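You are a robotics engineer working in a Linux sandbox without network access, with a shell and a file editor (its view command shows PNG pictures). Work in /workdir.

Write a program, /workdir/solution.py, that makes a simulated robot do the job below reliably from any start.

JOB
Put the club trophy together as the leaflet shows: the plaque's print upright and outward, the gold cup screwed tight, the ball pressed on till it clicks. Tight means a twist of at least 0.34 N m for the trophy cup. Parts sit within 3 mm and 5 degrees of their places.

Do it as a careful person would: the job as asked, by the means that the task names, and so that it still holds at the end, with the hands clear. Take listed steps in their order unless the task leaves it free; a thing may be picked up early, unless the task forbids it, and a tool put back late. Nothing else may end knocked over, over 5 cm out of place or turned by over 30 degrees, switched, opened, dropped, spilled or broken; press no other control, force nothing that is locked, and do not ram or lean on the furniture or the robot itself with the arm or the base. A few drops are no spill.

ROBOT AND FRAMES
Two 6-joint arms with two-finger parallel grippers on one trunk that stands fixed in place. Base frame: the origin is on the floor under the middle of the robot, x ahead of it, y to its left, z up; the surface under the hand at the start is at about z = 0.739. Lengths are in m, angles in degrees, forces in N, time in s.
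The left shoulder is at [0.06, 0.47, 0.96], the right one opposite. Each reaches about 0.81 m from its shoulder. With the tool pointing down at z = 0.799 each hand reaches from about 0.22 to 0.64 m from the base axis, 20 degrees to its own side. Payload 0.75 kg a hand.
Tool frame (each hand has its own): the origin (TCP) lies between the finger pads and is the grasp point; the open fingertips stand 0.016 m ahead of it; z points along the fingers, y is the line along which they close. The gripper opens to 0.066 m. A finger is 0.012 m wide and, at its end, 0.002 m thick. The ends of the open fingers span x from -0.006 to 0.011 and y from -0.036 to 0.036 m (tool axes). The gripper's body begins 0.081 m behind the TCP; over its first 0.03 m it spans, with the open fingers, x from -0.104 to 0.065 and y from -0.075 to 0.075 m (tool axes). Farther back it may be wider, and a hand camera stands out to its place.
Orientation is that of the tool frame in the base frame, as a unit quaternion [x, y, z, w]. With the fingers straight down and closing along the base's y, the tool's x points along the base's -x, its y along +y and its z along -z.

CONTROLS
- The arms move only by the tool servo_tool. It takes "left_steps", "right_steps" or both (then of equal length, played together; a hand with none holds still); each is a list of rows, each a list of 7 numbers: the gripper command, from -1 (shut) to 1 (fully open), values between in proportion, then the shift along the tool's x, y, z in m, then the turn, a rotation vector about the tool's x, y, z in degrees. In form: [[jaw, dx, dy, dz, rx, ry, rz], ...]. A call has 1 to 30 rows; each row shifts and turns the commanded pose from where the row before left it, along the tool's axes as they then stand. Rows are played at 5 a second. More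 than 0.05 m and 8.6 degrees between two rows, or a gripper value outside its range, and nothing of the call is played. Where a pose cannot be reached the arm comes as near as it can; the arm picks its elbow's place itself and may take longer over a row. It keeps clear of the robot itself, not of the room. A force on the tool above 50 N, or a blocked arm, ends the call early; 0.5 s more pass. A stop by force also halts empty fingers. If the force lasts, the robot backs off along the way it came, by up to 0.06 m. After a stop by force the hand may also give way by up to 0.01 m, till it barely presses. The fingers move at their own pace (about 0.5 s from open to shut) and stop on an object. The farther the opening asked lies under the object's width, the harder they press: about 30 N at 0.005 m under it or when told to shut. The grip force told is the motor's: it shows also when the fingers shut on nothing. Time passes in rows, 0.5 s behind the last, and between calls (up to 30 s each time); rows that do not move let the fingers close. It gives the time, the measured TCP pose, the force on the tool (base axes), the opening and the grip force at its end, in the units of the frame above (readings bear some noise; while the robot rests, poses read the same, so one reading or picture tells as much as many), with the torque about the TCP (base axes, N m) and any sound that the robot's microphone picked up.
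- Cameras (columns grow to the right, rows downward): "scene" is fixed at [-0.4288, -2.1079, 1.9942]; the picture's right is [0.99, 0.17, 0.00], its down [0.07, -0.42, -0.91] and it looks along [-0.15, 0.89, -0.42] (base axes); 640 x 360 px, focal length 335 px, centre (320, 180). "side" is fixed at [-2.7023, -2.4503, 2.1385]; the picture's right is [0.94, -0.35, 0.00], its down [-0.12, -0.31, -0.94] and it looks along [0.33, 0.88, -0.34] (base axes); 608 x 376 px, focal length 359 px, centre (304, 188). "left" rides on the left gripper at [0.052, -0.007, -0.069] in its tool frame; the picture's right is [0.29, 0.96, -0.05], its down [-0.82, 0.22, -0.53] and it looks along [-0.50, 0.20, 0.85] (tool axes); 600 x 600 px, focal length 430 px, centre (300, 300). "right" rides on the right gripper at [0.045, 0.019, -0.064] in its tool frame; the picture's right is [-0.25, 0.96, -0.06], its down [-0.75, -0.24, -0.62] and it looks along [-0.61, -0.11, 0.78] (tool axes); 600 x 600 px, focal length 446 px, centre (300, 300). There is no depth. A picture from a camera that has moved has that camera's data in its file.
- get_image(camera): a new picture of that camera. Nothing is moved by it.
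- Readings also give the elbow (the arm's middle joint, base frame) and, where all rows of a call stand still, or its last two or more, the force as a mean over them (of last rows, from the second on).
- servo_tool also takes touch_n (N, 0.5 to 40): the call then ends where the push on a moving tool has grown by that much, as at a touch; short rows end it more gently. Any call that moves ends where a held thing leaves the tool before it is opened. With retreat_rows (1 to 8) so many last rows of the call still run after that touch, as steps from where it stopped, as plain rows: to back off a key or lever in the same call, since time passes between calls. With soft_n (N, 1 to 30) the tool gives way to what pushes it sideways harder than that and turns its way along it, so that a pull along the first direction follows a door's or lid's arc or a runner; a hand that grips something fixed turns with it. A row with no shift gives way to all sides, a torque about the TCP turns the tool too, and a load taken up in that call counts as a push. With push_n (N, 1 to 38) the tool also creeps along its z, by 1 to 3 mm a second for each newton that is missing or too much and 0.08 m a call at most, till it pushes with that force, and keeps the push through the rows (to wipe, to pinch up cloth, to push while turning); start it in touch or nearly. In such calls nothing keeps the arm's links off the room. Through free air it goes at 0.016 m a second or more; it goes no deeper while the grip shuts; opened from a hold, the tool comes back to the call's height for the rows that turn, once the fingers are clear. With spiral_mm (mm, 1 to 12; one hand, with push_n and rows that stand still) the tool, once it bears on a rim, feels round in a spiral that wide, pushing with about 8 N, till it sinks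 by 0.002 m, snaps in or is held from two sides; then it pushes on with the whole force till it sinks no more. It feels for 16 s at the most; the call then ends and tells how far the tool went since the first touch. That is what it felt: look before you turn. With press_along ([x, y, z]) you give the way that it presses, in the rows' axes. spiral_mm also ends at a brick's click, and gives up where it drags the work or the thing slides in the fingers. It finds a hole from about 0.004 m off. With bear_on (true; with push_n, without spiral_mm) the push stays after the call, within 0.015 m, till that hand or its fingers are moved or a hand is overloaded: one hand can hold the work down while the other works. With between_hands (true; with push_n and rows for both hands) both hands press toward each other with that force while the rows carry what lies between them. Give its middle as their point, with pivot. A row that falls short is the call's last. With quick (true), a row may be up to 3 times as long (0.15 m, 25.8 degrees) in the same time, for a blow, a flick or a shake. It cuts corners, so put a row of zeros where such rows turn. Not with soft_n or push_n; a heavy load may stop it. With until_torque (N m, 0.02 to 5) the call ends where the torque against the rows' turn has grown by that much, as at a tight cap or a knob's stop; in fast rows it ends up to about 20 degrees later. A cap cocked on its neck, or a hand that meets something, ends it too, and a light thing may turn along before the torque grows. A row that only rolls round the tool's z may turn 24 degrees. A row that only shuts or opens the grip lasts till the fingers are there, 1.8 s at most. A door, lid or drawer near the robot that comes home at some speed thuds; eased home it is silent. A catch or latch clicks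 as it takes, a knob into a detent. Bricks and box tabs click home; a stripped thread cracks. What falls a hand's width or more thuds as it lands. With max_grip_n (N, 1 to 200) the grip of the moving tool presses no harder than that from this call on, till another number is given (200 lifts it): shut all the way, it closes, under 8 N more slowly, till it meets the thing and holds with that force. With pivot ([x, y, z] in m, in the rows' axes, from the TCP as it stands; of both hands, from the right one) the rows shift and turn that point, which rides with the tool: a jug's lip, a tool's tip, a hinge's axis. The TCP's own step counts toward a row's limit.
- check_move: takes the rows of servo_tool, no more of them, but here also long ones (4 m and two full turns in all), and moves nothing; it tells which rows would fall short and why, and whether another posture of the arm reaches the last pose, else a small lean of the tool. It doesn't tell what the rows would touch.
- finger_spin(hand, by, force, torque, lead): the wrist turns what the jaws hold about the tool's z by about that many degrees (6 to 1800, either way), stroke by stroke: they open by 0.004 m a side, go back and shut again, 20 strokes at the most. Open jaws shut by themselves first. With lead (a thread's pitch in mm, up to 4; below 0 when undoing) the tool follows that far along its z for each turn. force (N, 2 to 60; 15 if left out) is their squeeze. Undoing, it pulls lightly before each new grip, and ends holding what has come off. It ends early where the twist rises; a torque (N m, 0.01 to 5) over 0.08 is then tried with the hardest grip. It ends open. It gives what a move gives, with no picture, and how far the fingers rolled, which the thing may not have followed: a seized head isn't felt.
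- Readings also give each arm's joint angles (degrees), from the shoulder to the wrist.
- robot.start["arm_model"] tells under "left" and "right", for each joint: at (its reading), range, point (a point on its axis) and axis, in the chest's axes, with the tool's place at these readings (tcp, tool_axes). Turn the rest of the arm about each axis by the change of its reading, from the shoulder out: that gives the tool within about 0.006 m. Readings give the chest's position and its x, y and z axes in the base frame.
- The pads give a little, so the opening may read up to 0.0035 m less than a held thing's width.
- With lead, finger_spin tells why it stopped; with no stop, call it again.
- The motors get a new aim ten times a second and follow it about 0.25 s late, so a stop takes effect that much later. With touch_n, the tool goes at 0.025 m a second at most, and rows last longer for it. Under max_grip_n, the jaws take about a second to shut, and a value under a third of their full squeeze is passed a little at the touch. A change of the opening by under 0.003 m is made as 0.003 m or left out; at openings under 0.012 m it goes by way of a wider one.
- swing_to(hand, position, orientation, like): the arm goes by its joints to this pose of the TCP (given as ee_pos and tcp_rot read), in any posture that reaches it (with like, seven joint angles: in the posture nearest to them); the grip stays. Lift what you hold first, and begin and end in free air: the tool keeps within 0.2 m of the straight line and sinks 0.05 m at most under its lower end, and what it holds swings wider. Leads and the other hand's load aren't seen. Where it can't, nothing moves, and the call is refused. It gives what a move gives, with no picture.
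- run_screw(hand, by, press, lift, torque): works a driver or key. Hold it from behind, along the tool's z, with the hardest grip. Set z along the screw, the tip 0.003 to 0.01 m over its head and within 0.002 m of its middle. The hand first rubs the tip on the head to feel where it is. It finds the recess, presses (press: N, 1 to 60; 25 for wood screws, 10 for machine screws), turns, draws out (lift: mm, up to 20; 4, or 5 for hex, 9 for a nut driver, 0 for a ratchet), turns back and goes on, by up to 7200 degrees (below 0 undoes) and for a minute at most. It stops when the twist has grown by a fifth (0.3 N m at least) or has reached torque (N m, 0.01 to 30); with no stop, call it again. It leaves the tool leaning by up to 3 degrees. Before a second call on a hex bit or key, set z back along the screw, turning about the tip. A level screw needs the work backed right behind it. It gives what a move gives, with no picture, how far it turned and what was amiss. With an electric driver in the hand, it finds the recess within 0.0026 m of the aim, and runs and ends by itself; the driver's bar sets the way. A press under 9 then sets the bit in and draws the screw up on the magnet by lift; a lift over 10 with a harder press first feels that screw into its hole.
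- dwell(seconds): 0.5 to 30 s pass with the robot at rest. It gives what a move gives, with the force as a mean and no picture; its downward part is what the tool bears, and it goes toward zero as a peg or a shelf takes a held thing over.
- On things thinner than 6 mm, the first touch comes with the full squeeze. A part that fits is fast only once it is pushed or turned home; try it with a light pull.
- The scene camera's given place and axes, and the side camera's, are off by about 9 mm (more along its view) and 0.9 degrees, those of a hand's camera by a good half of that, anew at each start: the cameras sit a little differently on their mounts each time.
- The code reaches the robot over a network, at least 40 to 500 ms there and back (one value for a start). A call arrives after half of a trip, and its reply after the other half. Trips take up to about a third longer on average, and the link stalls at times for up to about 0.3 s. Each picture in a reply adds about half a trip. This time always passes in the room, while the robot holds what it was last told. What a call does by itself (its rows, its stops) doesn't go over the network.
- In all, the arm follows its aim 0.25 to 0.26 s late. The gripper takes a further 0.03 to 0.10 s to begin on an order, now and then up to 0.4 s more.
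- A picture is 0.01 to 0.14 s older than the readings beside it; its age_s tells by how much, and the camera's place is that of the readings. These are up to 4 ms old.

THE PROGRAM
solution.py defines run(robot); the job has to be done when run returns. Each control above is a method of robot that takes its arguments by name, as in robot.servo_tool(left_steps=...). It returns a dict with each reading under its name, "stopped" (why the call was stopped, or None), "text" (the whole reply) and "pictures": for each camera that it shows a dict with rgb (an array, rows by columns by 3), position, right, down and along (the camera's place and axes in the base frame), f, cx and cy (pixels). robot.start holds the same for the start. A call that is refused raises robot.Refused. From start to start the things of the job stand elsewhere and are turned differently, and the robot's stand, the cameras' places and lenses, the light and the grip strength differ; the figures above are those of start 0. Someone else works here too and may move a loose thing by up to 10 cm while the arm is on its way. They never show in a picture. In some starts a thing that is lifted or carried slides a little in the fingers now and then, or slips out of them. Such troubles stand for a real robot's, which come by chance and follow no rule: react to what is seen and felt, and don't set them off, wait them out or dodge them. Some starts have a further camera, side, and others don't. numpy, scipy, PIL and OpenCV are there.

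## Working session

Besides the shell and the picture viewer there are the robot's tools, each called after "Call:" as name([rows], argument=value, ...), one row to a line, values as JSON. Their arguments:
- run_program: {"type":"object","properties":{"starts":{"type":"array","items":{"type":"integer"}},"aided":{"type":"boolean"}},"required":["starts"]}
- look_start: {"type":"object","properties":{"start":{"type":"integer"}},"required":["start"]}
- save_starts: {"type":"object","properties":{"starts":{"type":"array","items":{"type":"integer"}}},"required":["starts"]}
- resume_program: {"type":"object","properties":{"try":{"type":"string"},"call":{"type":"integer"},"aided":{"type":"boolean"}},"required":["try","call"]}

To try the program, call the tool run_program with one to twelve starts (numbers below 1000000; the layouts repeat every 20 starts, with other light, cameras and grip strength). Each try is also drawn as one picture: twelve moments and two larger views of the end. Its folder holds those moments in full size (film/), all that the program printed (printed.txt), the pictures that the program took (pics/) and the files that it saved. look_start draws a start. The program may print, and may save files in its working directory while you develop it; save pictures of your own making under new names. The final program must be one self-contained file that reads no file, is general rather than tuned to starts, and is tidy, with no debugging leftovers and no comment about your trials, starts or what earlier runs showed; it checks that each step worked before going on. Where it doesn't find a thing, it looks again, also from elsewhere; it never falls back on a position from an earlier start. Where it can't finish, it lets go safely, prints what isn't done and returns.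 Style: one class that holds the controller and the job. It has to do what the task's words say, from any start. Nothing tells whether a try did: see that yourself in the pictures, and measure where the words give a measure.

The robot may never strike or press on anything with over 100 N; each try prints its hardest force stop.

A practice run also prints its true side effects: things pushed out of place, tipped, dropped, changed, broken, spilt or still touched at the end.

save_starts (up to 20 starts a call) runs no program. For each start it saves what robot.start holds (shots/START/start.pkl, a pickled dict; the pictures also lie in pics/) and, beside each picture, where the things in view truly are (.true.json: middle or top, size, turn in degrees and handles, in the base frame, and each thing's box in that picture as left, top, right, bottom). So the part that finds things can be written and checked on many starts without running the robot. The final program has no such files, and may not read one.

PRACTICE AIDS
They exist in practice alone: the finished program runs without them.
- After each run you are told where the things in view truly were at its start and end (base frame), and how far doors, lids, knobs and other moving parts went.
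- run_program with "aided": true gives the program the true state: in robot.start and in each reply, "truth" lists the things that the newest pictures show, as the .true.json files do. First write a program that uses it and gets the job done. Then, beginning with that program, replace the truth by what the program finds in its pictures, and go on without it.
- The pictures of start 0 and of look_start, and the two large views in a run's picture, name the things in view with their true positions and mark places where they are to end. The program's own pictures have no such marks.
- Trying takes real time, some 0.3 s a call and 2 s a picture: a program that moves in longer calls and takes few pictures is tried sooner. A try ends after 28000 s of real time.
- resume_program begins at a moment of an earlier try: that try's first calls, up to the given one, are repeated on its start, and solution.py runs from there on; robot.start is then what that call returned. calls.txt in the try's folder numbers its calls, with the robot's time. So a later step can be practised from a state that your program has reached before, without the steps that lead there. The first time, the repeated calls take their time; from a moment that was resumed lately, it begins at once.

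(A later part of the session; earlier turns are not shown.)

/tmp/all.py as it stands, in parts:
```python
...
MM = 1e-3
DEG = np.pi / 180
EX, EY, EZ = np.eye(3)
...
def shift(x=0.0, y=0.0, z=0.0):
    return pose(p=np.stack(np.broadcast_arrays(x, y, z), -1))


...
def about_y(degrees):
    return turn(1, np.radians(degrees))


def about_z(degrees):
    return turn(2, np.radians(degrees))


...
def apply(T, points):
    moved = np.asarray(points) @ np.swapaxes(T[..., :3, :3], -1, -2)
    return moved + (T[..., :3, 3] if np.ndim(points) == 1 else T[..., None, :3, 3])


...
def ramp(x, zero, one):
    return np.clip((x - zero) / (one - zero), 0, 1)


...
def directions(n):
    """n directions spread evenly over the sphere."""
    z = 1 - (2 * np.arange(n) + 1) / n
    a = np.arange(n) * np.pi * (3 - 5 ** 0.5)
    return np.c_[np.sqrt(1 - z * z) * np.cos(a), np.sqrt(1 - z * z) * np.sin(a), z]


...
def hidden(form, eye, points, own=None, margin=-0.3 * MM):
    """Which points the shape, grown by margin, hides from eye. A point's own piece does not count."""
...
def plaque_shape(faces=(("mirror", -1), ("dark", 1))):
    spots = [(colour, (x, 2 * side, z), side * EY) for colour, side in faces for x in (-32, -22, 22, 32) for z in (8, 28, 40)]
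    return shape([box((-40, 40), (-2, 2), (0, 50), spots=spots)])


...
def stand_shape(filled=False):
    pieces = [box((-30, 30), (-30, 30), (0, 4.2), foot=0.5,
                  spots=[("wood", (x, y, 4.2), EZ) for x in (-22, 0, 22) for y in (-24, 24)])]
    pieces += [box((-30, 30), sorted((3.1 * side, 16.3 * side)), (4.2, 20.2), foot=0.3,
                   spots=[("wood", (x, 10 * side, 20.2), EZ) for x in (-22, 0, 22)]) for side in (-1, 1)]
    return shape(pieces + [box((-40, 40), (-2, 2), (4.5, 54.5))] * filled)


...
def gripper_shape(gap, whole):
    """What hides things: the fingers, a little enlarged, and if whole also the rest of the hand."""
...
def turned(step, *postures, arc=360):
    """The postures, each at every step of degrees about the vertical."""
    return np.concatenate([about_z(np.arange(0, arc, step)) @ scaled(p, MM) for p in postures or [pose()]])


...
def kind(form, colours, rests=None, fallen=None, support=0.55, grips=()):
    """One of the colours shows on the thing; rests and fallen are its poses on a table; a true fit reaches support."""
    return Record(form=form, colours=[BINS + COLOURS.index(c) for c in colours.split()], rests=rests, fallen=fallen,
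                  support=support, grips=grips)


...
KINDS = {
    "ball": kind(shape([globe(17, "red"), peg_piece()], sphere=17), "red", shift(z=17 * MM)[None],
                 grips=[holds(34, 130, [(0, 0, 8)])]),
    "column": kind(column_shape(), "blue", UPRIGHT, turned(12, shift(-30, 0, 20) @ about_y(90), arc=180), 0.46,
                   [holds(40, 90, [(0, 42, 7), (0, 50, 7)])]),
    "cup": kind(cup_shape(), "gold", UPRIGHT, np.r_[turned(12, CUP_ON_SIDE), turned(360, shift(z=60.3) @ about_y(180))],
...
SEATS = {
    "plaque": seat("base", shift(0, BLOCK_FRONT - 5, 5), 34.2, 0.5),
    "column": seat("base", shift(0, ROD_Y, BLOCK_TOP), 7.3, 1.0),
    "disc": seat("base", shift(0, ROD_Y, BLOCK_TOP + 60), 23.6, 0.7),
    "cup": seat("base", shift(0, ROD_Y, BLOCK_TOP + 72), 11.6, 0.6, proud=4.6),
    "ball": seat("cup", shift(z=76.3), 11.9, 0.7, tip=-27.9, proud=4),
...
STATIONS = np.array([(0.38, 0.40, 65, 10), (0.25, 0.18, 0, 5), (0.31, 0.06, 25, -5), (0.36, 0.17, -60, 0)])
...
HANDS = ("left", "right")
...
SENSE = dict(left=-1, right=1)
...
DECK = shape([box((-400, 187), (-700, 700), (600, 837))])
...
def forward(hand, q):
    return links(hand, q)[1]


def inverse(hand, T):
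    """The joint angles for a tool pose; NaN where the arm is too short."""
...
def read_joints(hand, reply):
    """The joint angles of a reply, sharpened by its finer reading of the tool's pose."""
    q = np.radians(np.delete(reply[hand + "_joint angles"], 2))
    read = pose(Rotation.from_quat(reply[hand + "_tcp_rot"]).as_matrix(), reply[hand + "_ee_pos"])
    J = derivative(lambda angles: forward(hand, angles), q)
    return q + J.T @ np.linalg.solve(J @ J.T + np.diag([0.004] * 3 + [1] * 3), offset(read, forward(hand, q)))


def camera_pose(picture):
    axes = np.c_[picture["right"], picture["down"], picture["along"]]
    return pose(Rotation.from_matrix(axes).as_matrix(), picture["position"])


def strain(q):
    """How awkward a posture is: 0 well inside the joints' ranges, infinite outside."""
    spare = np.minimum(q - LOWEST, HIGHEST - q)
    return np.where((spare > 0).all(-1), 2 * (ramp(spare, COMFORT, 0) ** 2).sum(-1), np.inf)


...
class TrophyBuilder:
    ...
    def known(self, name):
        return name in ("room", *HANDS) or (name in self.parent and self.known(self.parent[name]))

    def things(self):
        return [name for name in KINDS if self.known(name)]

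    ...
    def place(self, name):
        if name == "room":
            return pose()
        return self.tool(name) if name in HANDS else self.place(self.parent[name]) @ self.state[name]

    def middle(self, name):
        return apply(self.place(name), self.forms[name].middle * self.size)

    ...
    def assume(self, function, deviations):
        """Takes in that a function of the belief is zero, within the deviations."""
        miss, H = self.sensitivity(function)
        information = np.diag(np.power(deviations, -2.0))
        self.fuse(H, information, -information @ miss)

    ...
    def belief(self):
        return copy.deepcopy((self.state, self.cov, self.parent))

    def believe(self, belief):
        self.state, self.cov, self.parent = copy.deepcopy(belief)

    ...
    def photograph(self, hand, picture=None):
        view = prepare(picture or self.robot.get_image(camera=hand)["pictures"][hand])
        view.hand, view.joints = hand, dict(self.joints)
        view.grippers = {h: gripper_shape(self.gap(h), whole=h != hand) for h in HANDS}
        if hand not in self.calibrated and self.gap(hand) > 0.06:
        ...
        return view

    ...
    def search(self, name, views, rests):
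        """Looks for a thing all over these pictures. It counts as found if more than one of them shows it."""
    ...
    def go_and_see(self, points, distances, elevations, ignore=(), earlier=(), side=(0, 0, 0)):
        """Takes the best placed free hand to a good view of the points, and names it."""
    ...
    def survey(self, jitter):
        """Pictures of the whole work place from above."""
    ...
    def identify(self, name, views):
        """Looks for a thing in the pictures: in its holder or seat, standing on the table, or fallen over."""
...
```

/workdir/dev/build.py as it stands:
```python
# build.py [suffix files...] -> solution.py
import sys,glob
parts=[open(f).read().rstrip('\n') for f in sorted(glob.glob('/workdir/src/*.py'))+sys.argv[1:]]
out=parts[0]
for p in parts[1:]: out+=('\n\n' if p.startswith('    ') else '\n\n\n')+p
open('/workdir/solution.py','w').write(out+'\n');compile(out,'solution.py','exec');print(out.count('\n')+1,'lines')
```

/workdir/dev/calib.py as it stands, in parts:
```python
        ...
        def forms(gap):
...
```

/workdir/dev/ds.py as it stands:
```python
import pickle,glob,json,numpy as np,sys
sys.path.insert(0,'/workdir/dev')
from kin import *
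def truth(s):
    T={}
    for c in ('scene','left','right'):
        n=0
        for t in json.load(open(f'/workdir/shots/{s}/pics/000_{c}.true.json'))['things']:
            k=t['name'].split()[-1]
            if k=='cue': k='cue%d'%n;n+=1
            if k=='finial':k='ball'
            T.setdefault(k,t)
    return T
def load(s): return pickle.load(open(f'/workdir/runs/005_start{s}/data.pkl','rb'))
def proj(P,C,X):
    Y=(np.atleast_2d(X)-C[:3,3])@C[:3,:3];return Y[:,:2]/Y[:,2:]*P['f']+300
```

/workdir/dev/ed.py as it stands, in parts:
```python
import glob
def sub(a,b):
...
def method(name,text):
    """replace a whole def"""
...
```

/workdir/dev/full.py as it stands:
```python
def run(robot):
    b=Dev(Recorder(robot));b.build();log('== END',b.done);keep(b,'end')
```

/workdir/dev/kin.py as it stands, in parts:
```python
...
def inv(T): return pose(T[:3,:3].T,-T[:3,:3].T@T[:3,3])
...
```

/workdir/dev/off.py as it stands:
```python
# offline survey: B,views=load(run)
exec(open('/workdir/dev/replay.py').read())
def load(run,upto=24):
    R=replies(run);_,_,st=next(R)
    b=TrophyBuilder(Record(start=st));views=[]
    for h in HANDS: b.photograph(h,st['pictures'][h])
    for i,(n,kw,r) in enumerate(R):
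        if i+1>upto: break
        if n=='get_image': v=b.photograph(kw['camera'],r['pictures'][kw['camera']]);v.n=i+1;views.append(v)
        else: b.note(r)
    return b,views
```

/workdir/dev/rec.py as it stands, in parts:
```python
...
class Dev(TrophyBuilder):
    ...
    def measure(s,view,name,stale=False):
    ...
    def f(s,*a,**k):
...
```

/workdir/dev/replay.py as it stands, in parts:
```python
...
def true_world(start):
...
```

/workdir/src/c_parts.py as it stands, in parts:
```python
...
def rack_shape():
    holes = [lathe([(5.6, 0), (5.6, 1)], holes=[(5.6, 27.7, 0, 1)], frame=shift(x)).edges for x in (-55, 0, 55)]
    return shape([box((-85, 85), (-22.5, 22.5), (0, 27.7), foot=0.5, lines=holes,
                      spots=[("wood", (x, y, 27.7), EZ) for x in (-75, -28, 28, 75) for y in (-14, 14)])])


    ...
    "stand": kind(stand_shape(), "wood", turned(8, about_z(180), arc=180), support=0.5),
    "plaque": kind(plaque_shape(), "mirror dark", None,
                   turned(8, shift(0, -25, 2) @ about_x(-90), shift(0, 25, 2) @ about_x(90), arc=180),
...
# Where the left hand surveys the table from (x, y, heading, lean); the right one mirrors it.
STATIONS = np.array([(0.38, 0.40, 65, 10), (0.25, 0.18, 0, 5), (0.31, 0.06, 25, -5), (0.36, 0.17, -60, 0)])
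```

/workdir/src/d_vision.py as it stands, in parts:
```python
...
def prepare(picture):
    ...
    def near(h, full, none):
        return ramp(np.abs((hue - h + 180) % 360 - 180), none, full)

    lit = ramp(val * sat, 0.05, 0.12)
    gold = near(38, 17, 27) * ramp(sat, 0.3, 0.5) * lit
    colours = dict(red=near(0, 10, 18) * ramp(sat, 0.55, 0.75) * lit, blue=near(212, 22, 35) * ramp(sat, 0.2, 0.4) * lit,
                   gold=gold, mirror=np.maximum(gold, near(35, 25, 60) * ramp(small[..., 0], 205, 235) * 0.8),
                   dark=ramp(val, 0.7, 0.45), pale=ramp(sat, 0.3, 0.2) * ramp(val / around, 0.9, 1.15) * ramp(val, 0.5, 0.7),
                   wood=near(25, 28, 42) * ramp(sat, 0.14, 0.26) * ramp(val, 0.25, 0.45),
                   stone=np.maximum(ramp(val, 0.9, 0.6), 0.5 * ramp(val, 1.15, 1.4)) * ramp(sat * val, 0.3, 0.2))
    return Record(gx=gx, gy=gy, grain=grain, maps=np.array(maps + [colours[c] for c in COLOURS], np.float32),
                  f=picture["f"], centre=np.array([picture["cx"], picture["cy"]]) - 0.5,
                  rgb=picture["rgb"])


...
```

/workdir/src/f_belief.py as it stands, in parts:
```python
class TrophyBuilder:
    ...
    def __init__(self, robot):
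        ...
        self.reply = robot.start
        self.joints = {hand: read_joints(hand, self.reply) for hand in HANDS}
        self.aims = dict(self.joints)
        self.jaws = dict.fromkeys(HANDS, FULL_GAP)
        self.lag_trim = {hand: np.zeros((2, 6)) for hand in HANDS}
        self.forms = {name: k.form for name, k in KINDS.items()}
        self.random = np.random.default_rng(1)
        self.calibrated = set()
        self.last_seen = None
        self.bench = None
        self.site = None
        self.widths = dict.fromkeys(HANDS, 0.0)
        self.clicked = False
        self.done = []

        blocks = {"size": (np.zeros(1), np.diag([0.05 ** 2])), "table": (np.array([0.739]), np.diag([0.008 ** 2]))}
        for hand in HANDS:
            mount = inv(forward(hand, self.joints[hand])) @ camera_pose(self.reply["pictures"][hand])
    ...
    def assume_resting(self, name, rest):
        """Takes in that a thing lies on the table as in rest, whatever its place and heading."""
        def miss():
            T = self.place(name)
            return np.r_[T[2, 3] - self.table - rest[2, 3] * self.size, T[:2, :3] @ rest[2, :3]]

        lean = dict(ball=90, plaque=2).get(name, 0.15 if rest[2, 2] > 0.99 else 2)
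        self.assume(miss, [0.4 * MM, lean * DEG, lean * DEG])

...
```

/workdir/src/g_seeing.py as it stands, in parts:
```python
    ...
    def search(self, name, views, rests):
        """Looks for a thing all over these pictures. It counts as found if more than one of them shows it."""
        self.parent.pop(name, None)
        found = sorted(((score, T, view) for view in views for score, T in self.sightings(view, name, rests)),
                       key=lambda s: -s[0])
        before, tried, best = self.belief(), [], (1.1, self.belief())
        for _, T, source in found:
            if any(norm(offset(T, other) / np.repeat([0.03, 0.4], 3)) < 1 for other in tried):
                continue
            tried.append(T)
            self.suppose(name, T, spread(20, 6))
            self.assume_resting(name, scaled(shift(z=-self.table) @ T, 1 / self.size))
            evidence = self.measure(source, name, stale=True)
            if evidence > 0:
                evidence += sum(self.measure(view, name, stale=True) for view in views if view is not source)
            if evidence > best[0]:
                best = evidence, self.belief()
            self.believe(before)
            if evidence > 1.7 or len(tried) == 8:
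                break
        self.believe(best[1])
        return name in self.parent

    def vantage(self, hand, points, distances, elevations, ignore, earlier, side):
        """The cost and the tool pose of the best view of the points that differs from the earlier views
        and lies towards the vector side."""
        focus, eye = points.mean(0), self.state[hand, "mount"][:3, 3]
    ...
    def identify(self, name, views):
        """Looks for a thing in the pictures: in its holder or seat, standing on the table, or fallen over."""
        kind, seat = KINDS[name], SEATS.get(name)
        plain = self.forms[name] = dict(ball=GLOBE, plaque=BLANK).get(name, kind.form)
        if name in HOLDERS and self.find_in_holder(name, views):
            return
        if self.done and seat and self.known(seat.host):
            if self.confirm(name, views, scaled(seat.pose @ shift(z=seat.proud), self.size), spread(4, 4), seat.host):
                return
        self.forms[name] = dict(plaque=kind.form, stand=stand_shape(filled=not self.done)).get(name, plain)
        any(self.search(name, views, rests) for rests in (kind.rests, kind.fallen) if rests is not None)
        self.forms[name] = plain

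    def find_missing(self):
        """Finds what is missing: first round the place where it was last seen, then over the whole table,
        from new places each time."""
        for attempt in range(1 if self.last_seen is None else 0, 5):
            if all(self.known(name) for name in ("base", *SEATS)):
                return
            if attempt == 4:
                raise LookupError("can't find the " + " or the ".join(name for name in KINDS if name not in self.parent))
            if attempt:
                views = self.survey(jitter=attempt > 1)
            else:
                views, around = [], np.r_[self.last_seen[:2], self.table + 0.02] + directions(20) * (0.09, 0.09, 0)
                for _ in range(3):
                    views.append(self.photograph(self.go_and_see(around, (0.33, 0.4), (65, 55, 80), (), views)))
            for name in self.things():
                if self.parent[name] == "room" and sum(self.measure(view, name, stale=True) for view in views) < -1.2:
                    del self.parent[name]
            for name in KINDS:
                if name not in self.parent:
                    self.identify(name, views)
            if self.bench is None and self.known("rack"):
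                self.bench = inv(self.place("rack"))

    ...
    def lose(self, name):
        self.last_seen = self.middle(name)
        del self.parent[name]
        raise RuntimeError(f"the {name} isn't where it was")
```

View /tmp/m.png

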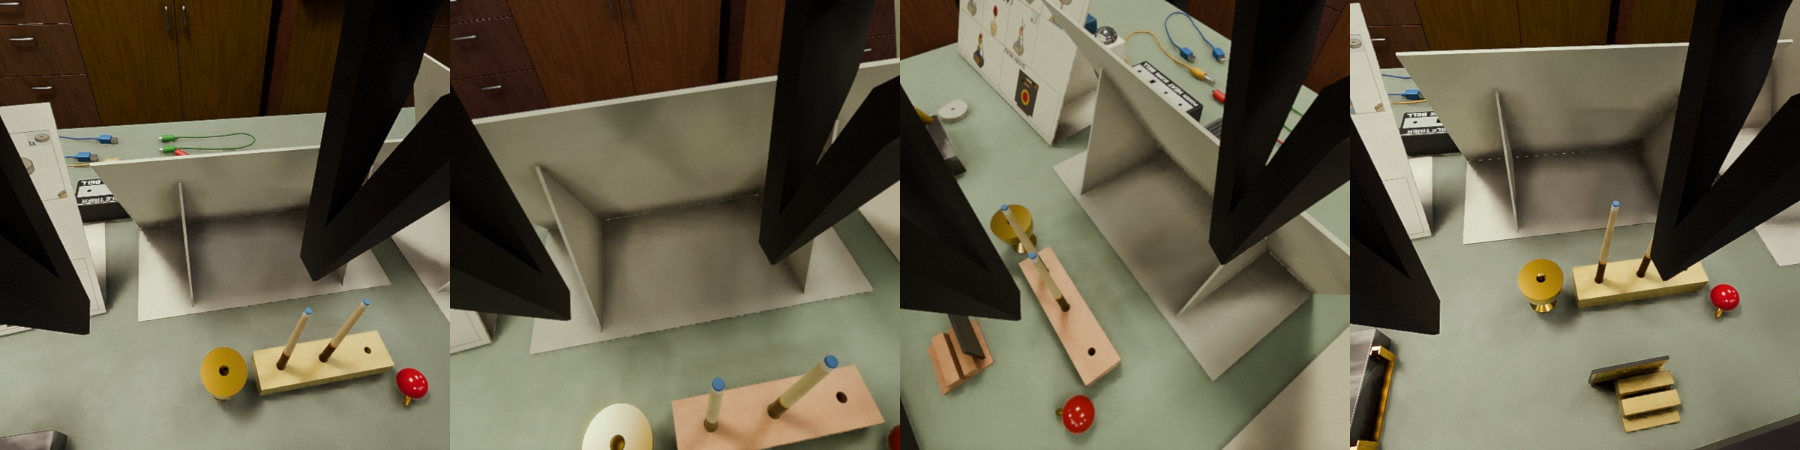

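```bash
cd /workdir && python - <<'EOF'
exec(open('/workdir/dev/replay.py').read())
import ds
for st in range(20):
    s,tz,W=true_world(st);B=inv(W['rack']);f=lambda n:(B@W[n])[:3,3]/s/MM
    y=lambda T:round(np.arctan2(T[1,0],T[0,0])/DEG)
    print(st,'%.3f'%s,f('plaque').round(),y(B@W['plaque']),ds.truth(st)['plaque']['tilt'],f('first cue').round(),'rack yaw',y(W['rack']),'base yaw',y(W['base']))
EOF
```

```text
0 0.967 [ -32. -135.    5.] 0 0 [-55.  -0.   5.] rack yaw -86 base yaw -161
1 1.067 [ -28. -121.    5.] 0 0 [-55.   1.   5.] rack yaw -94 base yaw -112
2 1.077 [ -29. -121.    5.] 0 0 [-55.   0.   5.] rack yaw -85 base yaw 176
3 0.993 [ -30. -131.    5.] 0 0 [-55.   1.   5.] rack yaw -85 base yaw 13
4 0.977 [ -30. -133.    5.] 0 0 [-54.  -0.   5.] rack yaw -86 base yaw -68
5 1.070 [ -29. -121.    5.] 0 0 [-56.   0.   5.] rack yaw -83 base yaw -37
6 1.040 [ -28. -125.    5.] 0 0 [-55.   0.   5.] rack yaw -94 base yaw 13
7 1.026 [ -31. -126.    5.] 0 0 [-55.   1.   5.] rack yaw -85 base yaw -90
8 0.970 [ -30. -134.    5.] 0 0 [-55.   0.   5.] rack yaw -94 base yaw -113
9 1.056 [ -29. -122.    5.] 0 0 [-55.   1.   5.] rack yaw -95 base yaw -107
10 1.010 [ -29. -128.    5.] 0 0 [-55.   0.   5.] rack yaw -97 base yaw 123
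11 1.000 [ -50. -108.    5.] 0 0 [-54.   0.   5.] rack yaw -94 base yaw -7
12 0.993 [ -31. -131.    5.] 0 0 [-55.   0.   5.] rack yaw -92 base yaw 157
13 0.947 [ -33. -137.    5.] 0 0 [-55.   0.   5.] rack yaw -94 base yaw -109
14 0.967 [ -31. -135.    5.] 0 0 [-55.  -1.   5.] rack yaw -91 base yaw 15
15 1.053 [ -28. -124.    5.] 0 0 [-55.  -0.   5.] rack yaw -94 base yaw 166
16 1.007 [ -30. -129.    5.] 0 0 [-55.   1.   5.] rack yaw -89 base yaw 9
17 0.963 [ -31. -135.    5.] 0 0 [-54.   1.   5.] rack yaw -85 base yaw -72
18 1.033 [ -30. -126.    5.] 0 0 [-55.   1.   5.] rack yaw -86 base yaw -107
19 1.056 [ -29. -123.    5.] 0 0 [-55.   0.   5.] rack yaw -86 base yaw 166
```

```bash
cd /workdir && cat > /tmp/c.py <<'EOF'
exec(open('/workdir/dev/replay.py').read())
# coverage of survey stations over the 40 camera mounts
G=np.array(list(itertools.product(np.arange(.21,.47,.025),np.arange(-.45,.42,.035),[.76])))
grip=gripper_shape(.066,False)
M=[]
for s in range(0,40,2):
    d=pickle.load(open(f'shots/{s}/start.pkl','rb'))
    M.append({h:(inv(forward(h,read_joints(h,d)))@camera_pose(d['pictures'][h]),d['pictures'][h]['f']) for h in HANDS})
def cover(x,y,hd,ln,z=.31):
    out=[]
    for m in M:
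        c=0
        for h in HANDS:
            T=shift(x,-SENSE[h]*y,.739+z)@about_z(SENSE[h]*hd)@about_y(180+ln)
            if not strain(inverse(h,T))<1.5: return None
            C=T@m[h][0];P=apply(inv(C),G);uv=P[:,:2]/P[:,2:]*m[h][1]
            ok=(np.abs(uv).max(1)<275)&(P[:,2]>0)&(norm(P,axis=1)<.6)&~hidden(grip,m[h][0][:3,3],apply(inv(T),G),margin=.003)&~hidden(DECK,C[:3,3],G)
            c=c+ok
        out.append(c)
    return np.array(out)
tot=cover(.25,.38,0,0,.33)+sum(cover(*s) for s in STATIONS)
print((tot<1).mean(),(tot<2).mean())
res=[]
for st in itertools.product((.24,.3,.36),(.04,.12,.2,.3),(-90,-60,-30,0,30,60),(0,15,30)):
    c=cover(*st)
    if c is not None: res.append((((tot+c)<2).mean()+3*((tot+c)<1).mean(),((tot+c)<1).mean(),st))
print(sorted(res)[:6])
EOF
python /tmp/c.py
```

```text
0.03218181818181818 0.12654545454545454
[(np.float64(0.01309090909090909), np.float64(0.0), (0.3, 0.04, -90, 15)), (np.float64(0.01509090909090909), np.float64(0.0), (0.24, 0.04, -90, 15)), (np.float64(0.01709090909090909), np.float64(0.0), (0.24, 0.04, -60, 15)), (np.float64(0.020727272727272726), np.float64(0.0012727272727272728), (0.36, 0.04, -90, 15)), (np.float64(0.026), np.float64(0.002181818181818182), (0.24, 0.04, -30, 30)), (np.float64(0.026), np.float64(0.002181818181818182), (0.3, 0.04, -90, 30))]
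```

```bash
cd /workdir && cat > /tmp/e.py <<'EOF'
exec(open('/workdir/dev/ed.py').read())
sub("(0.31, 0.06, 25, -5), (0.36, 0.17, -60, 0)])","(0.31, 0.06, 25, -5), (0.3, 0.04, -90, 15), (0.36, 0.17, -60, 0)])")
sub("ramp(sat, 0.14, 0.26) * ramp(val, 0.25, 0.45)","ramp(sat, 0.09, 0.2) * ramp(val, 0.2, 0.4)")
sub("""spots=[("wood", (x, y, 27.7), EZ) for x in (-75, -28, 28, 75) for y in (-14, 14)])])""",
"""spots=[("wood", (x, side * y, z), n) for x in (-75, -28, 28, 75) for side in (-1, 1)
                             for y, z, n in ((14, 27.7, EZ), (22.5, 17, side * EY))])])""")
sub('''"plaque": kind(plaque_shape(), "mirror dark", None,''','''"plaque": kind(plaque_shape(), "mirror dark", turned(8, shift(z=2.3)),''')
sub("""        self.assume(miss, [0.4 * MM, lean * DEG, lean * DEG])""","""        self.assume(miss, [(2 if name == "plaque" and rest[2, 2] > 0.99 else 0.4) * MM, lean * DEG, lean * DEG])""")
sub("""        self.forms[name] = dict(plaque=kind.form, stand=stand_shape(filled=not self.done)).get(name, plain)
        any(self.search(name, views, rests) for rests in (kind.rests, kind.fallen) if rests is not None)
""","""        guises = dict(plaque=[kind.form], stand=[stand_shape(filled=True), plain]).get(name, [plain])
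        for self.forms[name], rests in itertools.product(guises, (kind.rests, kind.fallen)):
            if rests is not None and self.search(name, views, rests):
                break
""")
EOF
python /tmp/e.py; cat > /tmp/a.py <<'EOF'
exec(open('/workdir/dev/off.py').read())
run=sys.argv[1];st=int(run.split('start')[1])
b,V=load(run,int(sys.argv[2]));s,tz,W=true_world(st);o=run+' '
for n in KINDS:
    t=time.time();b.identify(n,V)
    o+='%s %s %.0fs; '%(n[:3],'%.0f'%(norm((b.place(n)-W[n])[:3,3])/MM) if b.known(n) else 'NONE',time.time()-t)
print(o)
EOF
python /tmp/a.py 017_start6 24 & python /tmp/a.py 017_start11 24; wait
```

```text
017_start6 bal NONE 2s; col 7 0s; cup 7 1s; dis NONE 1s; rac 4 11s; bas 4 24s; sta 2 10s; pla 2 0s; fir 4 0s; sec 5 0s; 
017_start11 bal 11 0s; col 9 0s; cup 5 1s; dis 4 1s; rac 5 11s; bas 2 22s; sta 25 25s; pla 3 0s; fir 6 0s; sec 5 0s; 
```

```bash
cd /workdir && cat > /tmp/e.py <<'EOF'
exec(open('/workdir/dev/ed.py').read())
sub("        self.last_seen = None\n","        self.clues = []\n")
sub("        self.last_seen = self.middle(name)\n","        self.clues = [self.middle(name)]\n")
sub('''It counts as found if more than one of them shows it."""''','''It counts as found if more than one of them shows it;
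        a single one gives a clue."""''')
sub("(1.1, self.belief())","(0.5, self.belief())")
sub("""        self.believe(best[1])
        return name in self.parent
""","""        self.believe(best[1])
        if name in self.parent and best[0] < 1.1:
            self.clues.append(self.middle(name))
            self.believe(before)
        return name in self.parent
""")
method('find_missing','''
    def look_round(self, point):
        """Pictures of the table round a point, from high above."""
        views, around = [], np.r_[point[:2], self.table + 0.02] + directions(20) * (0.09, 0.09, 0)
        for _ in range(3):
            views.append(self.photograph(self.go_and_see(around, (0.33, 0.4), (70, 60, 82), (), views)))
        return views

    def find_missing(self):
        """Finds what is missing. Looks in turn where there are clues and over the whole table, from new places each time."""
        for attempt in itertools.count():
            clues, self.clues = self.clues, []
            if all(self.known(name) for name in ("base", *SEATS)):
                return
            if attempt == 7:
                raise LookupError("can't find the " + " or the ".join(name for name in KINDS if name not in self.parent))
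            views = self.survey(jitter=attempt > 1) if attempt % 2 else sum(map(self.look_round, clues[:3]), [])
            for name in self.things():
                if self.parent[name] == "room" and sum(self.measure(view, name, stale=True) for view in views) < -1.2:
                    del self.parent[name]
            for name in KINDS:
                if views and name not in self.parent:
                    self.identify(name, views)
            if self.bench is None and self.known("rack"):
                self.bench = inv(self.place("rack"))
''')
EOF
python /tmp/e.py; python dev/build.py dev/rec.py dev/full.py
```

```text
1989 lines
```

Call:
run_program(starts=[6,11], aided=true)

```text
start 6: the program ran to its end; ended at 1450 s after 653 calls; force stops 0; side effects: none; picture: runs/018_start6/film.png
truly, at the start (base frame, m): trophy base middle [0.365, -0.009, 0.801], turned 13.0 degrees; model cue middle [0.398, -0.183, 0.831], turned -94.0 degrees; model cue middle [0.394, -0.24, 0.831], turned -94.0 degrees; trophy column middle [0.362, 0.287, 0.769], turned 54.0 degrees; marble disc middle [0.234, 0.086, 0.744], turned -3.0 degrees; plaque middle [0.266, -0.202, 0.769], turned -94.0 degrees; trophy cup middle [0.249, 0.202, 0.769], turned 119.0 degrees; ball finial middle [0.223, -0.164, 0.758], turned 82.0 degrees; trophy leaflet middle [0.626, 0.228, 0.873], turned -95.0 degrees; wiring chart middle [0.582, -0.217, 0.873], turned 86.0 degrees
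truly, at the end (base frame, m): trophy base middle [0.309, -0.025, 0.801], turned 25.0 degrees; model cue middle [0.398, -0.183, 0.831], turned -94.0 degrees; model cue middle [0.394, -0.24, 0.831], turned -94.0 degrees; trophy column middle [0.314, -0.034, 0.81], turned 70.0 degrees; marble disc middle [0.314, -0.033, 0.848], turned 167.0 degrees; plaque middle [0.335, -0.079, 0.769], turned 25.0 degrees; trophy cup middle [0.313, -0.034, 0.885], turned 143.0 degrees; ball finial middle [0.223, -0.164, 0.758], turned 82.0 degrees; polisher leaflet middle [0.564, -0.553, 0.873], turned -4.0 degrees; wiring chart middle [0.582, -0.217, 0.873], turned 86.0 degrees
cup: the cup isn't tight yet
cup: the cup isn't tight yet
cup: the cup isn't tight yet
cup: the cup isn't tight yet
cup: the cup isn't tight yet
cup: the cup isn't tight yet
cup: the cup isn't tight yet
cup: the cup isn't tight yet
ball: there is no place to set the ball down
ball: there is no place to set the ball down
ball: there is no place to set the ball down
ball: there is no place to set the ball down
ball: there is no place to set the ball down
ball: there is no place to set the ball down
ball: there is no place to set the ball down
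ball: there is no place to set the ball down
ball: there is no place to set the ball down
ball: there is no place to set the ball down
ball: there is no place to set the ball down
ball: there is no place to set the ball down
ball: there is no place to set the ball down
ball: there is no place to set the ball down
ball: there is no place to set the ball down
ball: there is no place to set the ball down
ball: there is no place to set the ball down
ball: there is no place to set the ball down
ball: there is no place to set the ball down
ball: there is no place to set the ball down
ball: there is no place to set the ball down
ball: there is no place to set the ball down
ball: there is no place to set the ball down
ball: there is no place to set the ball down
Not done: ball, first cue, second cue

start 11: the program ran to its end; ended at 674 s after 279 calls; force stops 1, the hardest at 66 N; side effects: hp leaflet was pushed out of place; picture: runs/018_start11/film.png
truly, at the start (base frame, m): trophy base middle [0.3, 0.057, 0.801], turned -7.0 degrees; model cue middle [0.364, -0.256, 0.83], turned -94.0 degrees; model cue middle [0.36, -0.31, 0.83], turned -94.0 degrees; trophy column middle [0.315, 0.194, 0.77], turned -74.0 degrees; marble disc middle [0.403, 0.15, 0.746], turned 96.0 degrees; plaque middle [0.256, -0.253, 0.77], turned -94.0 degrees; trophy cup middle [0.366, -0.184, 0.77], turned 127.0 degrees; ball finial middle [0.306, -0.405, 0.755], turned 138.0 degrees; trophy leaflet middle [0.585, 0.151, 0.864], turned -89.0 degrees; wiring chart middle [0.548, -0.29, 0.864], turned 86.0 degrees
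truly, at the end (base frame, m): trophy base middle [0.299, 0.056, 0.801], turned -14.0 degrees; model cue middle [0.364, -0.256, 0.83], turned -94.0 degrees; model cue middle [0.36, -0.31, 0.83], turned -94.0 degrees; trophy column middle [0.296, 0.046, 0.81], turned -93.0 degrees; marble disc middle [0.296, 0.046, 0.846], turned 115.0 degrees; plaque middle [0.284, -0.001, 0.77], turned -14.0 degrees; trophy cup middle [0.296, 0.046, 0.882], turned 14.0 degrees; ball finial middle [0.306, -0.405, 0.755], turned 138.0 degrees; wiring chart middle [0.548, -0.29, 0.864], turned 86.0 degrees
cup: the cup isn't tight yet
ball: the right arm didn't get there: stopped in row 22 (right hand): the force on the tool passed its limit at 66 N (the readings are from after the stop); the commanded pose is now the measured one
ball: there is no place to set the ball down
ball: there is no place to set the ball down
ball: there is no place to set the ball down
ball: there is no place to set the ball down
ball: there is no place to set the ball down
ball: there is no place to set the ball down
ball: there is no place to set the ball down
ball: there is no place to set the ball down
ball: there is no place to set the ball down
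ball: there is no place to set the ball down
ball: there is no place to set the ball down
ball: there is no place to set the ball down
ball: there is no place to set the ball down
ball: there is no place to set the ball down
ball: there is no place to set the ball down
ball: there is no place to set the ball down
ball: there is no place to set the ball down
ball: there is no place to set the ball down
ball: there is no place to set the ball down
ball: there is no place to set the ball down
ball: there is no place to set the ball down
ball: there is no place to set the ball down
ball: there is no place to set the ball down
Not done: ball, first cue, second cue
```

```bash
cd /workdir && grep -vE 'identify|found' runs/018_start11/log.txt | cut -c1-170
```

```text
2 == survey t 2 cpu 1
30 look right  pla(0.8 s0.90 d0.7) 
30 == read_print t 91 cpu 77
== lettering (True, np.float32(0.14544712))
30 == pick plaque right cost 1.6 tilt 10 [28. -0. 44.] at [ 260. -251.  768.] up 1.00 t 91 cpu 77
32 look right  pla(0.8 s0.76 d1.8) 
33  glide [-0.0 1.3 -0.7 | -0.1 0.1 -0.1] F [1.4, -0.2, 2.9] gap 20.1 
34 look right  pla(1.0 s0.83 d0.4) 
35  settle 1 [-1.2 0.2 -2.0 | -0.3 -0.0 -0.0] -> [0.9 -0.5 -0.1 | 0.1 0.3 -0.2]
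36  glide [0.6 0.8 1.0 | 0.1 -0.2 -0.1] F [0.4, 0.0, 2.8] gap 20.1 
37  settle 1 [-1.1 -0.6 -2.8 | 0.2 -0.1 0.0] -> [0.0 0.8 0.4 | -0.2 0.2 -0.0]
39  glide [-2.1 -1.2 -2.3 | -0.1 0.3 -0.0] F [-0.9, -0.8, -5.1] gap 2.9 [-12.0 -256.1 36.9 | -0.5 0.5 -87.3]
40 look right  pla(0.5 s0.87 d4.1) plaque [-11.8 -255.7 33.5 | -1.6 -0.5 -87.9]
40 == insert right plaque t 109 cpu 77
42 look right  pla(0.5 s0.87 d1.6) plaque [0.3 1.2 64.3 | 0.5 -1.3 0.0]
44 look left  bas(0.6 s0.64 d3.9) pla(0.9 s0.79 d8.3) plaque [3.4 1.7 71.0 | 0.7 0.3 0.4]
46 look left  bas(0.5 s0.73 d0.9) pla(0.9 s0.78 d0.7) plaque [3.7 1.6 71.0 | 1.0 0.4 0.3]
47  glide [1.1 0.2 3.2 | 0.2 -0.3 -0.1] F [1.7, 1.2, 1.8] gap 2.9 [1.3 0.6 44.2 | 0.2 -0.3 -0.1]
48  settle 1 [1.3 0.6 6.0 | 0.2 -0.3 -0.1] -> [-0.2 0.0 -0.1 | -0.0 -0.0 0.1]
49 look left  bas(0.4 s0.70 d0.7) pla(0.8 s0.82 d0.3) plaque [-0.3 0.2 38.0 | -0.0 0.1 0.2]
50  glide [0.4 0.8 1.4 | 0.0 -0.0 0.1] F [1.2, 1.0, 2.5] gap 2.9 [0.3 0.8 29.6 | 0.0 -0.0 0.1]
51 look left  bas(0.4 s0.72 d0.1) pla(0.7 s0.83 d0.1) plaque [0.2 0.9 29.6 | 0.0 0.1 0.1]
52  glide [0.2 -0.1 1.0 | 0.1 -0.1 -0.1] F [2.1, 1.1, 1.8] gap 2.9 [0.3 0.0 16.6 | 0.1 -0.0 -0.1]
53  glide [0.1 0.1 -1.4 | -0.1 0.1 -0.1] F [-1.0, -1.2, 0.7] gap 2.9 [-0.0 0.1 1.3 | -0.1 0.1 -0.1]
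54 look left  bas(0.4 s0.75 d0.0) pla(0.4 s0.71 d0.9) plaque [0.5 -0.1 2.0 | -0.2 -0.0 -0.2]
54 == release right plaque base t 136 cpu 80
56  glide [-0.4 0.7 0.4 | -0.1 -0.0 0.2] F [-0.8, -1.2, -2.8] gap 19.9 
56 == seated plaque t 140 cpu 80
59 look right  bas(0.7 s0.63 d1.2) pla(0.9 s0.67 d2.6) 
59 == seated? plaque True [1.0 -0.3 1.0 | 4.6 -0.8 -0.6]
59 == pick column left cost 0.0 tilt 0 [-0.  0. 40.] at [314. 195. 770.] up 1.00 t 145 cpu 81
64 look left  col(1.0 s0.69 d1.7) 
65  glide [-1.2 0.3 -1.4 | 0.3 0.1 0.2] F [0.8, -1.3, 2.6] gap 56.0 
66 look left  col(1.0 s0.74 d0.8) 
67  settle 1 [-1.1 -0.9 -2.3 | 0.3 0.3 -0.2] -> [-1.4 0.8 0.3 | 0.1 0.2 0.0]
68  glide [-0.3 0.6 -0.5 | 0.0 -0.0 -0.2] F [1.0, -1.4, 2.7] gap 56.0 
70  glide [0.7 -0.0 0.1 | 0.1 -0.0 -0.2] F [-0.1, 0.2, -4.6] gap 38.6 [-1.0 147.4 1.3 | 0.0 -0.1 0.0]
71 look left  col(1.0 s0.68 d1.3) column [-1.6 147.2 0.2 | -0.4 0.3 0.0]
71 == insert left column t 174 cpu 82
73 look left  col(1.0 s0.67 d0.2) column [-1.9 1.6 102.4 | 0.6 0.3 -0.0]
75 look right  bas(0.5 s0.70 d0.5) pla(0.7 s0.66 d1.1!) col(0.9 s0.79 d1.2) column [-2.2 1.9 102.4 | 0.8 -0.0 0.0]
78 look right  bas(0.3 s0.76 d1.5) pla(0.3 s0.90 d1.4) col(0.6 s0.68 d1.8) column [-2.1 1.7 102.8 | 0.8 -0.0 0.0]
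79  glide [0.3 -1.3 0.5 | -0.0 0.1 -0.1] F [0.0, -1.9, 2.0] gap 38.6 [0.3 -1.3 14.8 | -0.0 0.1 0.0]
80  settle 1 [0.5 -1.2 3.5 | -0.1 0.1 0.0] -> [-0.1 0.8 -1.3 | 0.4 0.2 -0.1]
81 look right  bas(0.1 s0.72 d0.1) col(0.6 s0.72 d0.6) column [0.8 1.1 10.1 | 0.7 -0.1 0.0]
83  settle 2 [0.6 1.3 -1.1 | 0.6 0.1 -0.0] -> [-0.7 -1.0 0.3 | 0.5 0.2 0.0]
84  glide [-0.5 -0.4 -0.4 | 0.1 -0.0 -0.1] F [1.8, -3.5, 3.4] gap 38.4 [-0.4 -0.4 0.8 | 0.1 -0.0 0.0]
85 look right  col(0.6 s0.73 d0.4) column [-0.1 -0.4 0.6 | 0.2 -0.1 0.0]
86  glide [-0.1 -0.9 2.6 | 0.0 -0.2 -0.1] F [0.8, 0.6, 7.5] gap 38.4 [0.2 -0.9 0.6 | 0.1 -0.2 0.0]
87 look right  col(0.6 s0.72 d0.1) column [0.2 -0.9 0.6 | 0.1 -0.2 0.0]
87 == release left column base t 212 cpu 84
89  glide [0.9 -0.3 3.1 | -0.1 -0.1 0.0] F [-0.6, 0.9, -4.3] gap 55.5 
89 == seated column t 217 cpu 84
92 look left  bas(0.5 s0.66 d0.3) col(1.0 s0.74 d0.8) 
92 == seated? column True [0.1 -0.5 0.3 | -0.6 -0.0 0.0]
92 == pick disc left cost 0.0 tilt 0 [ 0. -0.  9.] at [402. 153. 746.] up 1.00 t 221 cpu 85
96 look left  dis(1.0 s0.85 d0.5) 
97  glide [-0.7 0.2 -0.2 | 0.0 0.1 -0.1] F [0.0, -1.9, 3.3] gap 65.9 
98 look left  dis(1.0 s0.89 d0.6) 
99  settle 1 [-0.8 -0.4 -3.5 | 0.1 0.0 0.0] -> [0.3 -1.4 -0.4 | 0.2 -0.1 0.1]
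100  glide [-1.8 0.6 -1.1 | 0.3 0.5 -0.0] F [-4.7, 3.8, 2.6] gap 65.9 
101  glide [0.7 -0.6 0.7 | 0.0 -0.2 0.1] F [0.3, -0.9, 1.6] gap 65.9 
103  glide [-0.3 0.4 -0.0 | 0.2 0.3 -0.0] F [0.1, 0.1, -4.6] gap 52.4 [90.3 113.4 -58.4 | 0.4 0.1 -0.0]
104 look left  dis(1.0 s0.80 d0.9) disc [90.2 113.4 -59.1 | 0.1 0.6 -0.0]
104 == insert left disc t 246 cpu 86
106 look left  dis(1.0 s0.86 d0.0) disc [1.3 1.2 47.7 | 0.3 -0.1 0.0]
108 look right  bas(0.3 s0.72 d1.8) pla(0.6 s0.67 d0.6) col(0.9 s0.67 d0.3) dis(0.9 s0.70 d0.6) disc [0.8 1.2 47.4 | 0.2 -0.1 0.0]
110 look right  bas(0.2 s0.62 d1.3) pla(0.5 s0.78 d3.2!) col(0.9 s0.78 d0.6) dis(0.8 s0.63 d1.0) disc [1.0 1.7 46.9 | -0.0 -0.1 0.0]
111  glide [0.4 -0.3 -0.6 | 0.0 -0.1 0.1] F [0.7, -1.4, 1.7] gap 52.4 [0.5 -0.3 29.9 | 0.0 -0.1 0.0]
112  settle 1 [0.2 -0.5 2.4 | -0.0 -0.1 0.0] -> [0.3 -0.6 -1.0 | -0.1 -0.1 0.0]
113 look right  bas(0.2 s0.61 d0.2) dis(0.7 s0.69 d0.4) disc [0.4 -0.6 26.4 | -0.1 -0.1 0.0]
114  glide [-0.2 0.0 -0.4 | -0.1 -0.1 -0.0] F [0.2, -1.1, 1.6] gap 52.4 [-0.2 -0.0 17.1 | -0.1 -0.1 0.0]
115 look right  bas(0.2 s0.61 d0.1) dis(0.7 s0.60 d0.2) disc [-0.2 0.2 17.0 | -0.2 -0.1 0.0]
116  glide [-0.4 0.2 -1.4 | 0.2 0.2 0.0] F [0.2, 0.1, 1.5] gap 52.4 [-0.4 0.2 1.6 | 0.2 0.2 -0.0]
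117  glide [0.0 -0.8 2.0 | 0.0 0.0 -0.1] F [-1.2, -0.2, 8.6] gap 52.4 [0.1 -0.8 0.0 | 0.0 0.0 -0.0]
118 look right  bas(0.2 s0.60 d0.0) dis(0.6 s0.60 d0.4) disc [0.2 -0.4 0.3 | 0.0 0.0 -0.0]
118 == release left disc base t 273 cpu 88
120  glide [0.6 -0.0 0.7 | 0.1 0.1 -0.1] F [-0.3, 0.3, -3.5] gap 65.5 
120 == seated disc t 278 cpu 88
122 look left  bas(0.4 s0.63 d1.4) dis(0.9 s0.65 d0.6) 
122 == seated? disc True [0.6 -0.0 0.4 | 0.4 -0.1 0.0]
122 == pick cup right cost 0.1 tilt 10 [ 0. -0. 51.] at [ 368. -180.  770.] up 1.00 t 284 cpu 89
126 look right  cup(0.7 s0.89 d1.2) 
127  glide [-0.9 0.6 -0.3 | 0.2 -0.1 -0.2] F [0.1, 2.1, 2.6] gap 65.7 
128 look right  cup(0.7 s0.91 d0.6) 
129  settle 1 [-1.0 -0.6 -2.8 | 0.3 0.0 0.1] -> [-0.4 -0.7 0.1 | 0.3 0.2 -0.1]
130  glide [-0.4 0.3 2.2 | 0.0 -0.2 -0.2] F [0.6, 0.5, 2.4] gap 65.7 
131  settle 1 [-0.1 -0.0 -4.3 | 0.1 0.1 0.2] -> [0.1 0.6 0.3 | -0.2 -0.0 0.2]
133  glide [-2.5 -1.2 -0.8 | -0.2 0.3 0.1] F [-0.8, -0.8, -4.4] gap 49.8 [89.8 -222.7 -72.0 | -0.1 0.1 0.0]
134 look right  cup(0.7 s0.82 d0.6) cup [90.2 -222.7 -72.2 | 0.3 0.3 -0.0]
134 == insert right cup t 312 cpu 90
136 look right  cup(0.7 s0.79 d0.2) cup [-0.7 -2.1 28.3 | -0.5 0.4 0.0]
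138 look left  bas(0.5 s0.68 d2.2) pla(0.2 s0.64 d3.1) col(0.4 s0.67 d0.2) dis(0.9 s0.81 d0.4) cup(0.8 s0.67 d1.4) cup [0.8 -2.0 28.8 | -0.5 0.2 0.0]
142 look left  bas(0.3 s0.75 d1.6) pla(0.5 s0.72 d0.4) col(0.5 s0.68 d0.2) dis(1.0 s0.70 d0.2) cup(0.8 s0.69 d0.9) cup [0.8 -1.1 29.2 | -0.3 0.2 0.0]
143  glide [-2.0 2.1 1.1 | 0.3 -0.2 -0.0] F [3.0, 6.2, 0.9] gap 49.8 [-2.0 2.2 19.6 | 0.4 -0.2 0.0]
146  settle 3 [1.1 2.8 4.1 | -0.0 -0.4 -0.0] -> [-0.8 0.1 0.6 | -0.3 0.3 -0.1]
147 look left  bas(0.3 s0.75 d0.1) cup(0.8 s0.70 d0.3) cup [-0.4 -0.5 16.3 | -0.4 -0.2 0.0]
149  settle 2 [-0.6 0.1 0.7 | -0.3 0.3 -0.0] -> [0.6 0.4 0.5 | 0.1 -0.5 -0.0]
150  glide [0.0 -0.2 1.9 | 0.5 -0.2 0.1] F [1.7, 2.6, 1.0] gap 49.8 [0.2 0.3 7.4 | 0.5 -0.1 0.0]
151 look left  bas(0.3 s0.76 d0.0) cup(0.8 s0.74 d0.2) cup [0.1 0.4 7.4 | 0.5 -0.2 0.0]
152  glide [-0.4 -0.4 2.4 | 0.1 -0.2 0.2] F [-4.4, -7.2, -0.5] gap 49.8 [-0.2 -0.3 4.9 | 0.1 -0.2 0.0]
153 look left  bas(0.3 s0.76 d0.4) cup(0.8 s0.75 d0.1) cup [-0.3 -0.2 4.9 | 0.1 -0.1 0.0]
153 == release right cup base t 353 cpu 93
155  glide [-1.7 -1.1 1.4 | -0.1 0.0 0.2] F [0.0, -1.2, -3.5] gap 65.7 
155 == seated cup t 358 cpu 93
157 look right  bas(0.2 s0.66 d0.7) cup(0.9 s0.71 d0.4) 
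157 == seated? cup True [-0.2 -0.3 5.1 | 0.3 -0.2 0.0]
157 == screw t 364 cpu 94
162 look left  bas(0.4 s0.74 d0.8) cup(0.8 s0.81 d0.5) 
163  glide [0.4 0.2 0.4 | -0.0 0.2 -0.0] F [0.5, -2.1, 2.2] gap 65.5 
164 look left  cup(0.8 s0.79 d0.3) 
165  settle 1 [0.1 0.3 -3.5 | 0.1 0.2 0.0] -> [0.6 1.2 -0.7 | -0.3 0.4 0.0]
166  glide [0.3 -1.1 1.6 | 0.2 0.2 0.1] F [0.6, -2.4, 2.7] gap 65.5 
170  settle 4 [-1.1 -0.3 -3.6 | 0.1 0.3 -0.1] -> [-0.4 0.3 -0.6 | -0.1 0.4 -0.1]
  >> 174 servo_tool ['stopped in row 5 (left hand): the torque grew by the amount asked; the commanded pose is now the measured one']
181  twist 0.07 q6 18.6 [3.6, -6.2, 12.9] z 917.3
182  twist 0.07 q6 16.9 [1.7, -5.3, 12.7] z 917.3
183  twist 0.03 q6 14.7 [2.4, -6.1, 15.3] z 917.3
184  twist 0.00 q6 11.8 [4.5, -7.6, 17.2] z 917.3
185  twist 0.08 q6 8.5 [3.0, -6.1, 19.0] z 917.2
186  twist -0.01 q6 4.6 [3.2, -6.0, 22.3] z 917.2
187  twist 0.07 q6 0.4 [1.3, -2.8, 21.4] z 917.2
188  twist 0.07 q6 -4.3 [-0.3, -0.3, 22.9] z 917.1
189  twist 0.09 q6 -8.8 [4.2, -5.9, 30.1] z 917.0
190  twist 0.04 q6 -13.7 [3.9, -7.1, 30.5] z 917.0
191  twist 0.07 q6 -18.6 [2.9, -4.8, 29.1] z 917.0
192  twist 0.07 q6 -23.1 [2.5, -3.5, 27.7] z 917.0
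193  twist 0.03 q6 -27.8 [-0.5, 1.2, 22.9] z 917.0
194  twist 0.07 q6 -32.6 [3.2, -3.8, 30.0] z 916.8
195  twist 0.05 q6 -37.1 [2.4, -4.6, 29.0] z 916.7
196  twist 0.06 q6 -41.8 [2.0, -3.8, 32.0] z 916.6
197  twist 0.06 q6 -46.3 [1.7, -4.6, 30.6] z 916.6
198  twist 0.09 q6 -50.8 [2.8, -3.9, 31.5] z 916.5
199  twist 0.08 q6 -55.6 [3.4, -5.7, 31.4] z 916.3
200  twist 0.10 q6 -60.4 [3.4, -7.0, 31.5] z 916.2
201  twist 0.08 q6 -64.8 [4.9, -7.4, 31.0] z 916.0
202  twist 0.06 q6 -69.5 [4.3, -7.1, 31.7] z 915.9
203  twist 0.03 q6 -74.4 [3.2, -4.0, 28.3] z 915.8
204  twist 0.07 q6 -78.9 [3.7, -4.6, 27.3] z 915.8
207  glide [-0.1 0.9 1.4 | 0.2 -0.1 -0.0] F [-0.7, 0.9, -2.9] gap 65.9 
209 look left  bas(0.5 s0.66 d1.0) 
209 XX screw RuntimeError("the cup isn't tight yet") <
209 == seated cup t 451 cpu 95
211 look left  bas(0.4 s0.73 d0.4) cup(0.9 s0.79 d1.3) 
211 == seated? cup True [0.1 -0.2 4.2 | -0.1 0.1 0.0]
211 == screw t 454 cpu 96
213 look left  bas(0.5 s0.75 d0.7) cup(0.8 s0.81 d0.5) 
214  glide [-0.1 -0.2 -0.3 | 0.0 -0.1 -0.0] F [1.0, 0.4, 3.1] gap 65.9 
215 look left  cup(0.8 s0.81 d0.1) 
216  settle 1 [-0.2 -0.0 -2.7 | -0.0 -0.1 0.1] -> [0.3 0.1 0.6 | -0.0 -0.1 -0.2]
217  glide [0.1 -0.3 0.8 | -0.1 -0.1 -0.3] F [1.6, -1.5, 1.9] gap 65.9 
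218  settle 1 [-0.4 -0.1 -2.8 | -0.0 -0.1 0.3] -> [-0.1 0.1 0.7 | 0.0 0.2 0.0]
  >> 251 servo_tool ['stopped in row 13 (left hand): the torque grew by the amount asked; the commanded pose is now the measured one']
258  twist 0.36 q6 20.0 [2.3, -4.7, 9.6] z 902.7
259  twist 0.47 q6 19.8 [2.0, -5.9, 16.2] z 902.7
260  twist 0.47 q6 18.9 [-0.9, -1.7, 12.0] z 902.6
261  twist 0.53 q6 17.7 [-1.9, 0.0, 17.5] z 902.6
262  twist 0.57 q6 16.3 [1.6, -7.0, 20.3] z 902.5
263  twist 0.67 q6 14.8 [2.2, -4.4, 20.9] z 902.5
266  glide [-0.7 2.0 -2.4 | 0.1 0.1 0.2] F [-0.4, -0.5, -3.2] gap 65.9 
268 look left  bas(0.5 s0.67 d2.3) 
268 == seated cup t 614 cpu 98
270 look left  bas(0.4 s0.64 d0.7) cup(0.8 s0.83 d3.8) 
270 == seated? cup True [0.0 -0.0 0.3 | -0.1 0.1 0.0]
270 == find_peg t 616 cpu 99
  >> 271 servo_tool ['stopped in row 22 (right hand): the force on the tool passed its limit at 66 N (the readings are from after the stop); the commanded pose is now the
273 XX find_peg RuntimeError("the right arm didn't get there: stopped in row 22 (right hand): the force on the tool passed its limit at 66 N (the readings are from after 
273 == find_peg t 624 cpu 99
  >> 274 servo_tool ['the right forearm leant on something, up to 38 N', 'hardest press of base, trunk or arm so far: 37 N']
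275 look right  bal(1.0 s0.85 d1.2) 
  >> 276 servo_tool ['hardest press of base, trunk or arm so far: 37 N']
277 look right  bal(1.0 s0.87 d1.6) 
277 XX RuntimeError('there is no place to set the ball down') < fetch relay
277 XX RuntimeError('there is no place to set the ball down') < fetch relay
277 XX RuntimeError('there is no place to set the ball down') < fetch relay
277 XX RuntimeError('there is no place to set the ball down') < fetch relay
277 XX RuntimeError('there is no place to set the ball down') < fetch relay
277 XX RuntimeError('there is no place to set the ball down') < fetch relay
277 XX RuntimeError('there is no place to set the ball down') < fetch relay
277 XX RuntimeError('there is no place to set the ball down') < fetch relay
277 XX RuntimeError('there is no place to set the ball down') < fetch relay
277 XX RuntimeError('there is no place to set the ball down') < fetch relay
277 XX RuntimeError('there is no place to set the ball down') < fetch relay
277 XX RuntimeError('there is no place to set the ball down') < fetch relay
277 XX RuntimeError('there is no place to set the ball down') < fetch relay
277 XX RuntimeError('there is no place to set the ball down') < fetch relay
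277 XX RuntimeError('there is no place to set the ball down') < fetch relay
277 XX RuntimeError('there is no place to set the ball down') < fetch relay
277 XX RuntimeError('there is no place to set the ball down') < fetch relay
277 XX RuntimeError('there is no place to set the ball down') < fetch relay
277 XX RuntimeError('there is no place to set the ball down') < fetch relay
277 XX RuntimeError('there is no place to set the ball down') < fetch relay
277 XX RuntimeError('there is no place to set the ball down') < fetch relay
277 XX RuntimeError('there is no place to set the ball down') < fetch relay
277 XX RuntimeError('there is no place to set the ball down') < fetch relay
  >> 278 servo_tool ['hardest press of base, trunk or arm so far: 37 N']
  >> 279 servo_tool ['hardest press of base, trunk or arm so far: 37 N']
== END ['base', 'plaque', 'column', 'disc', 'cup']
```

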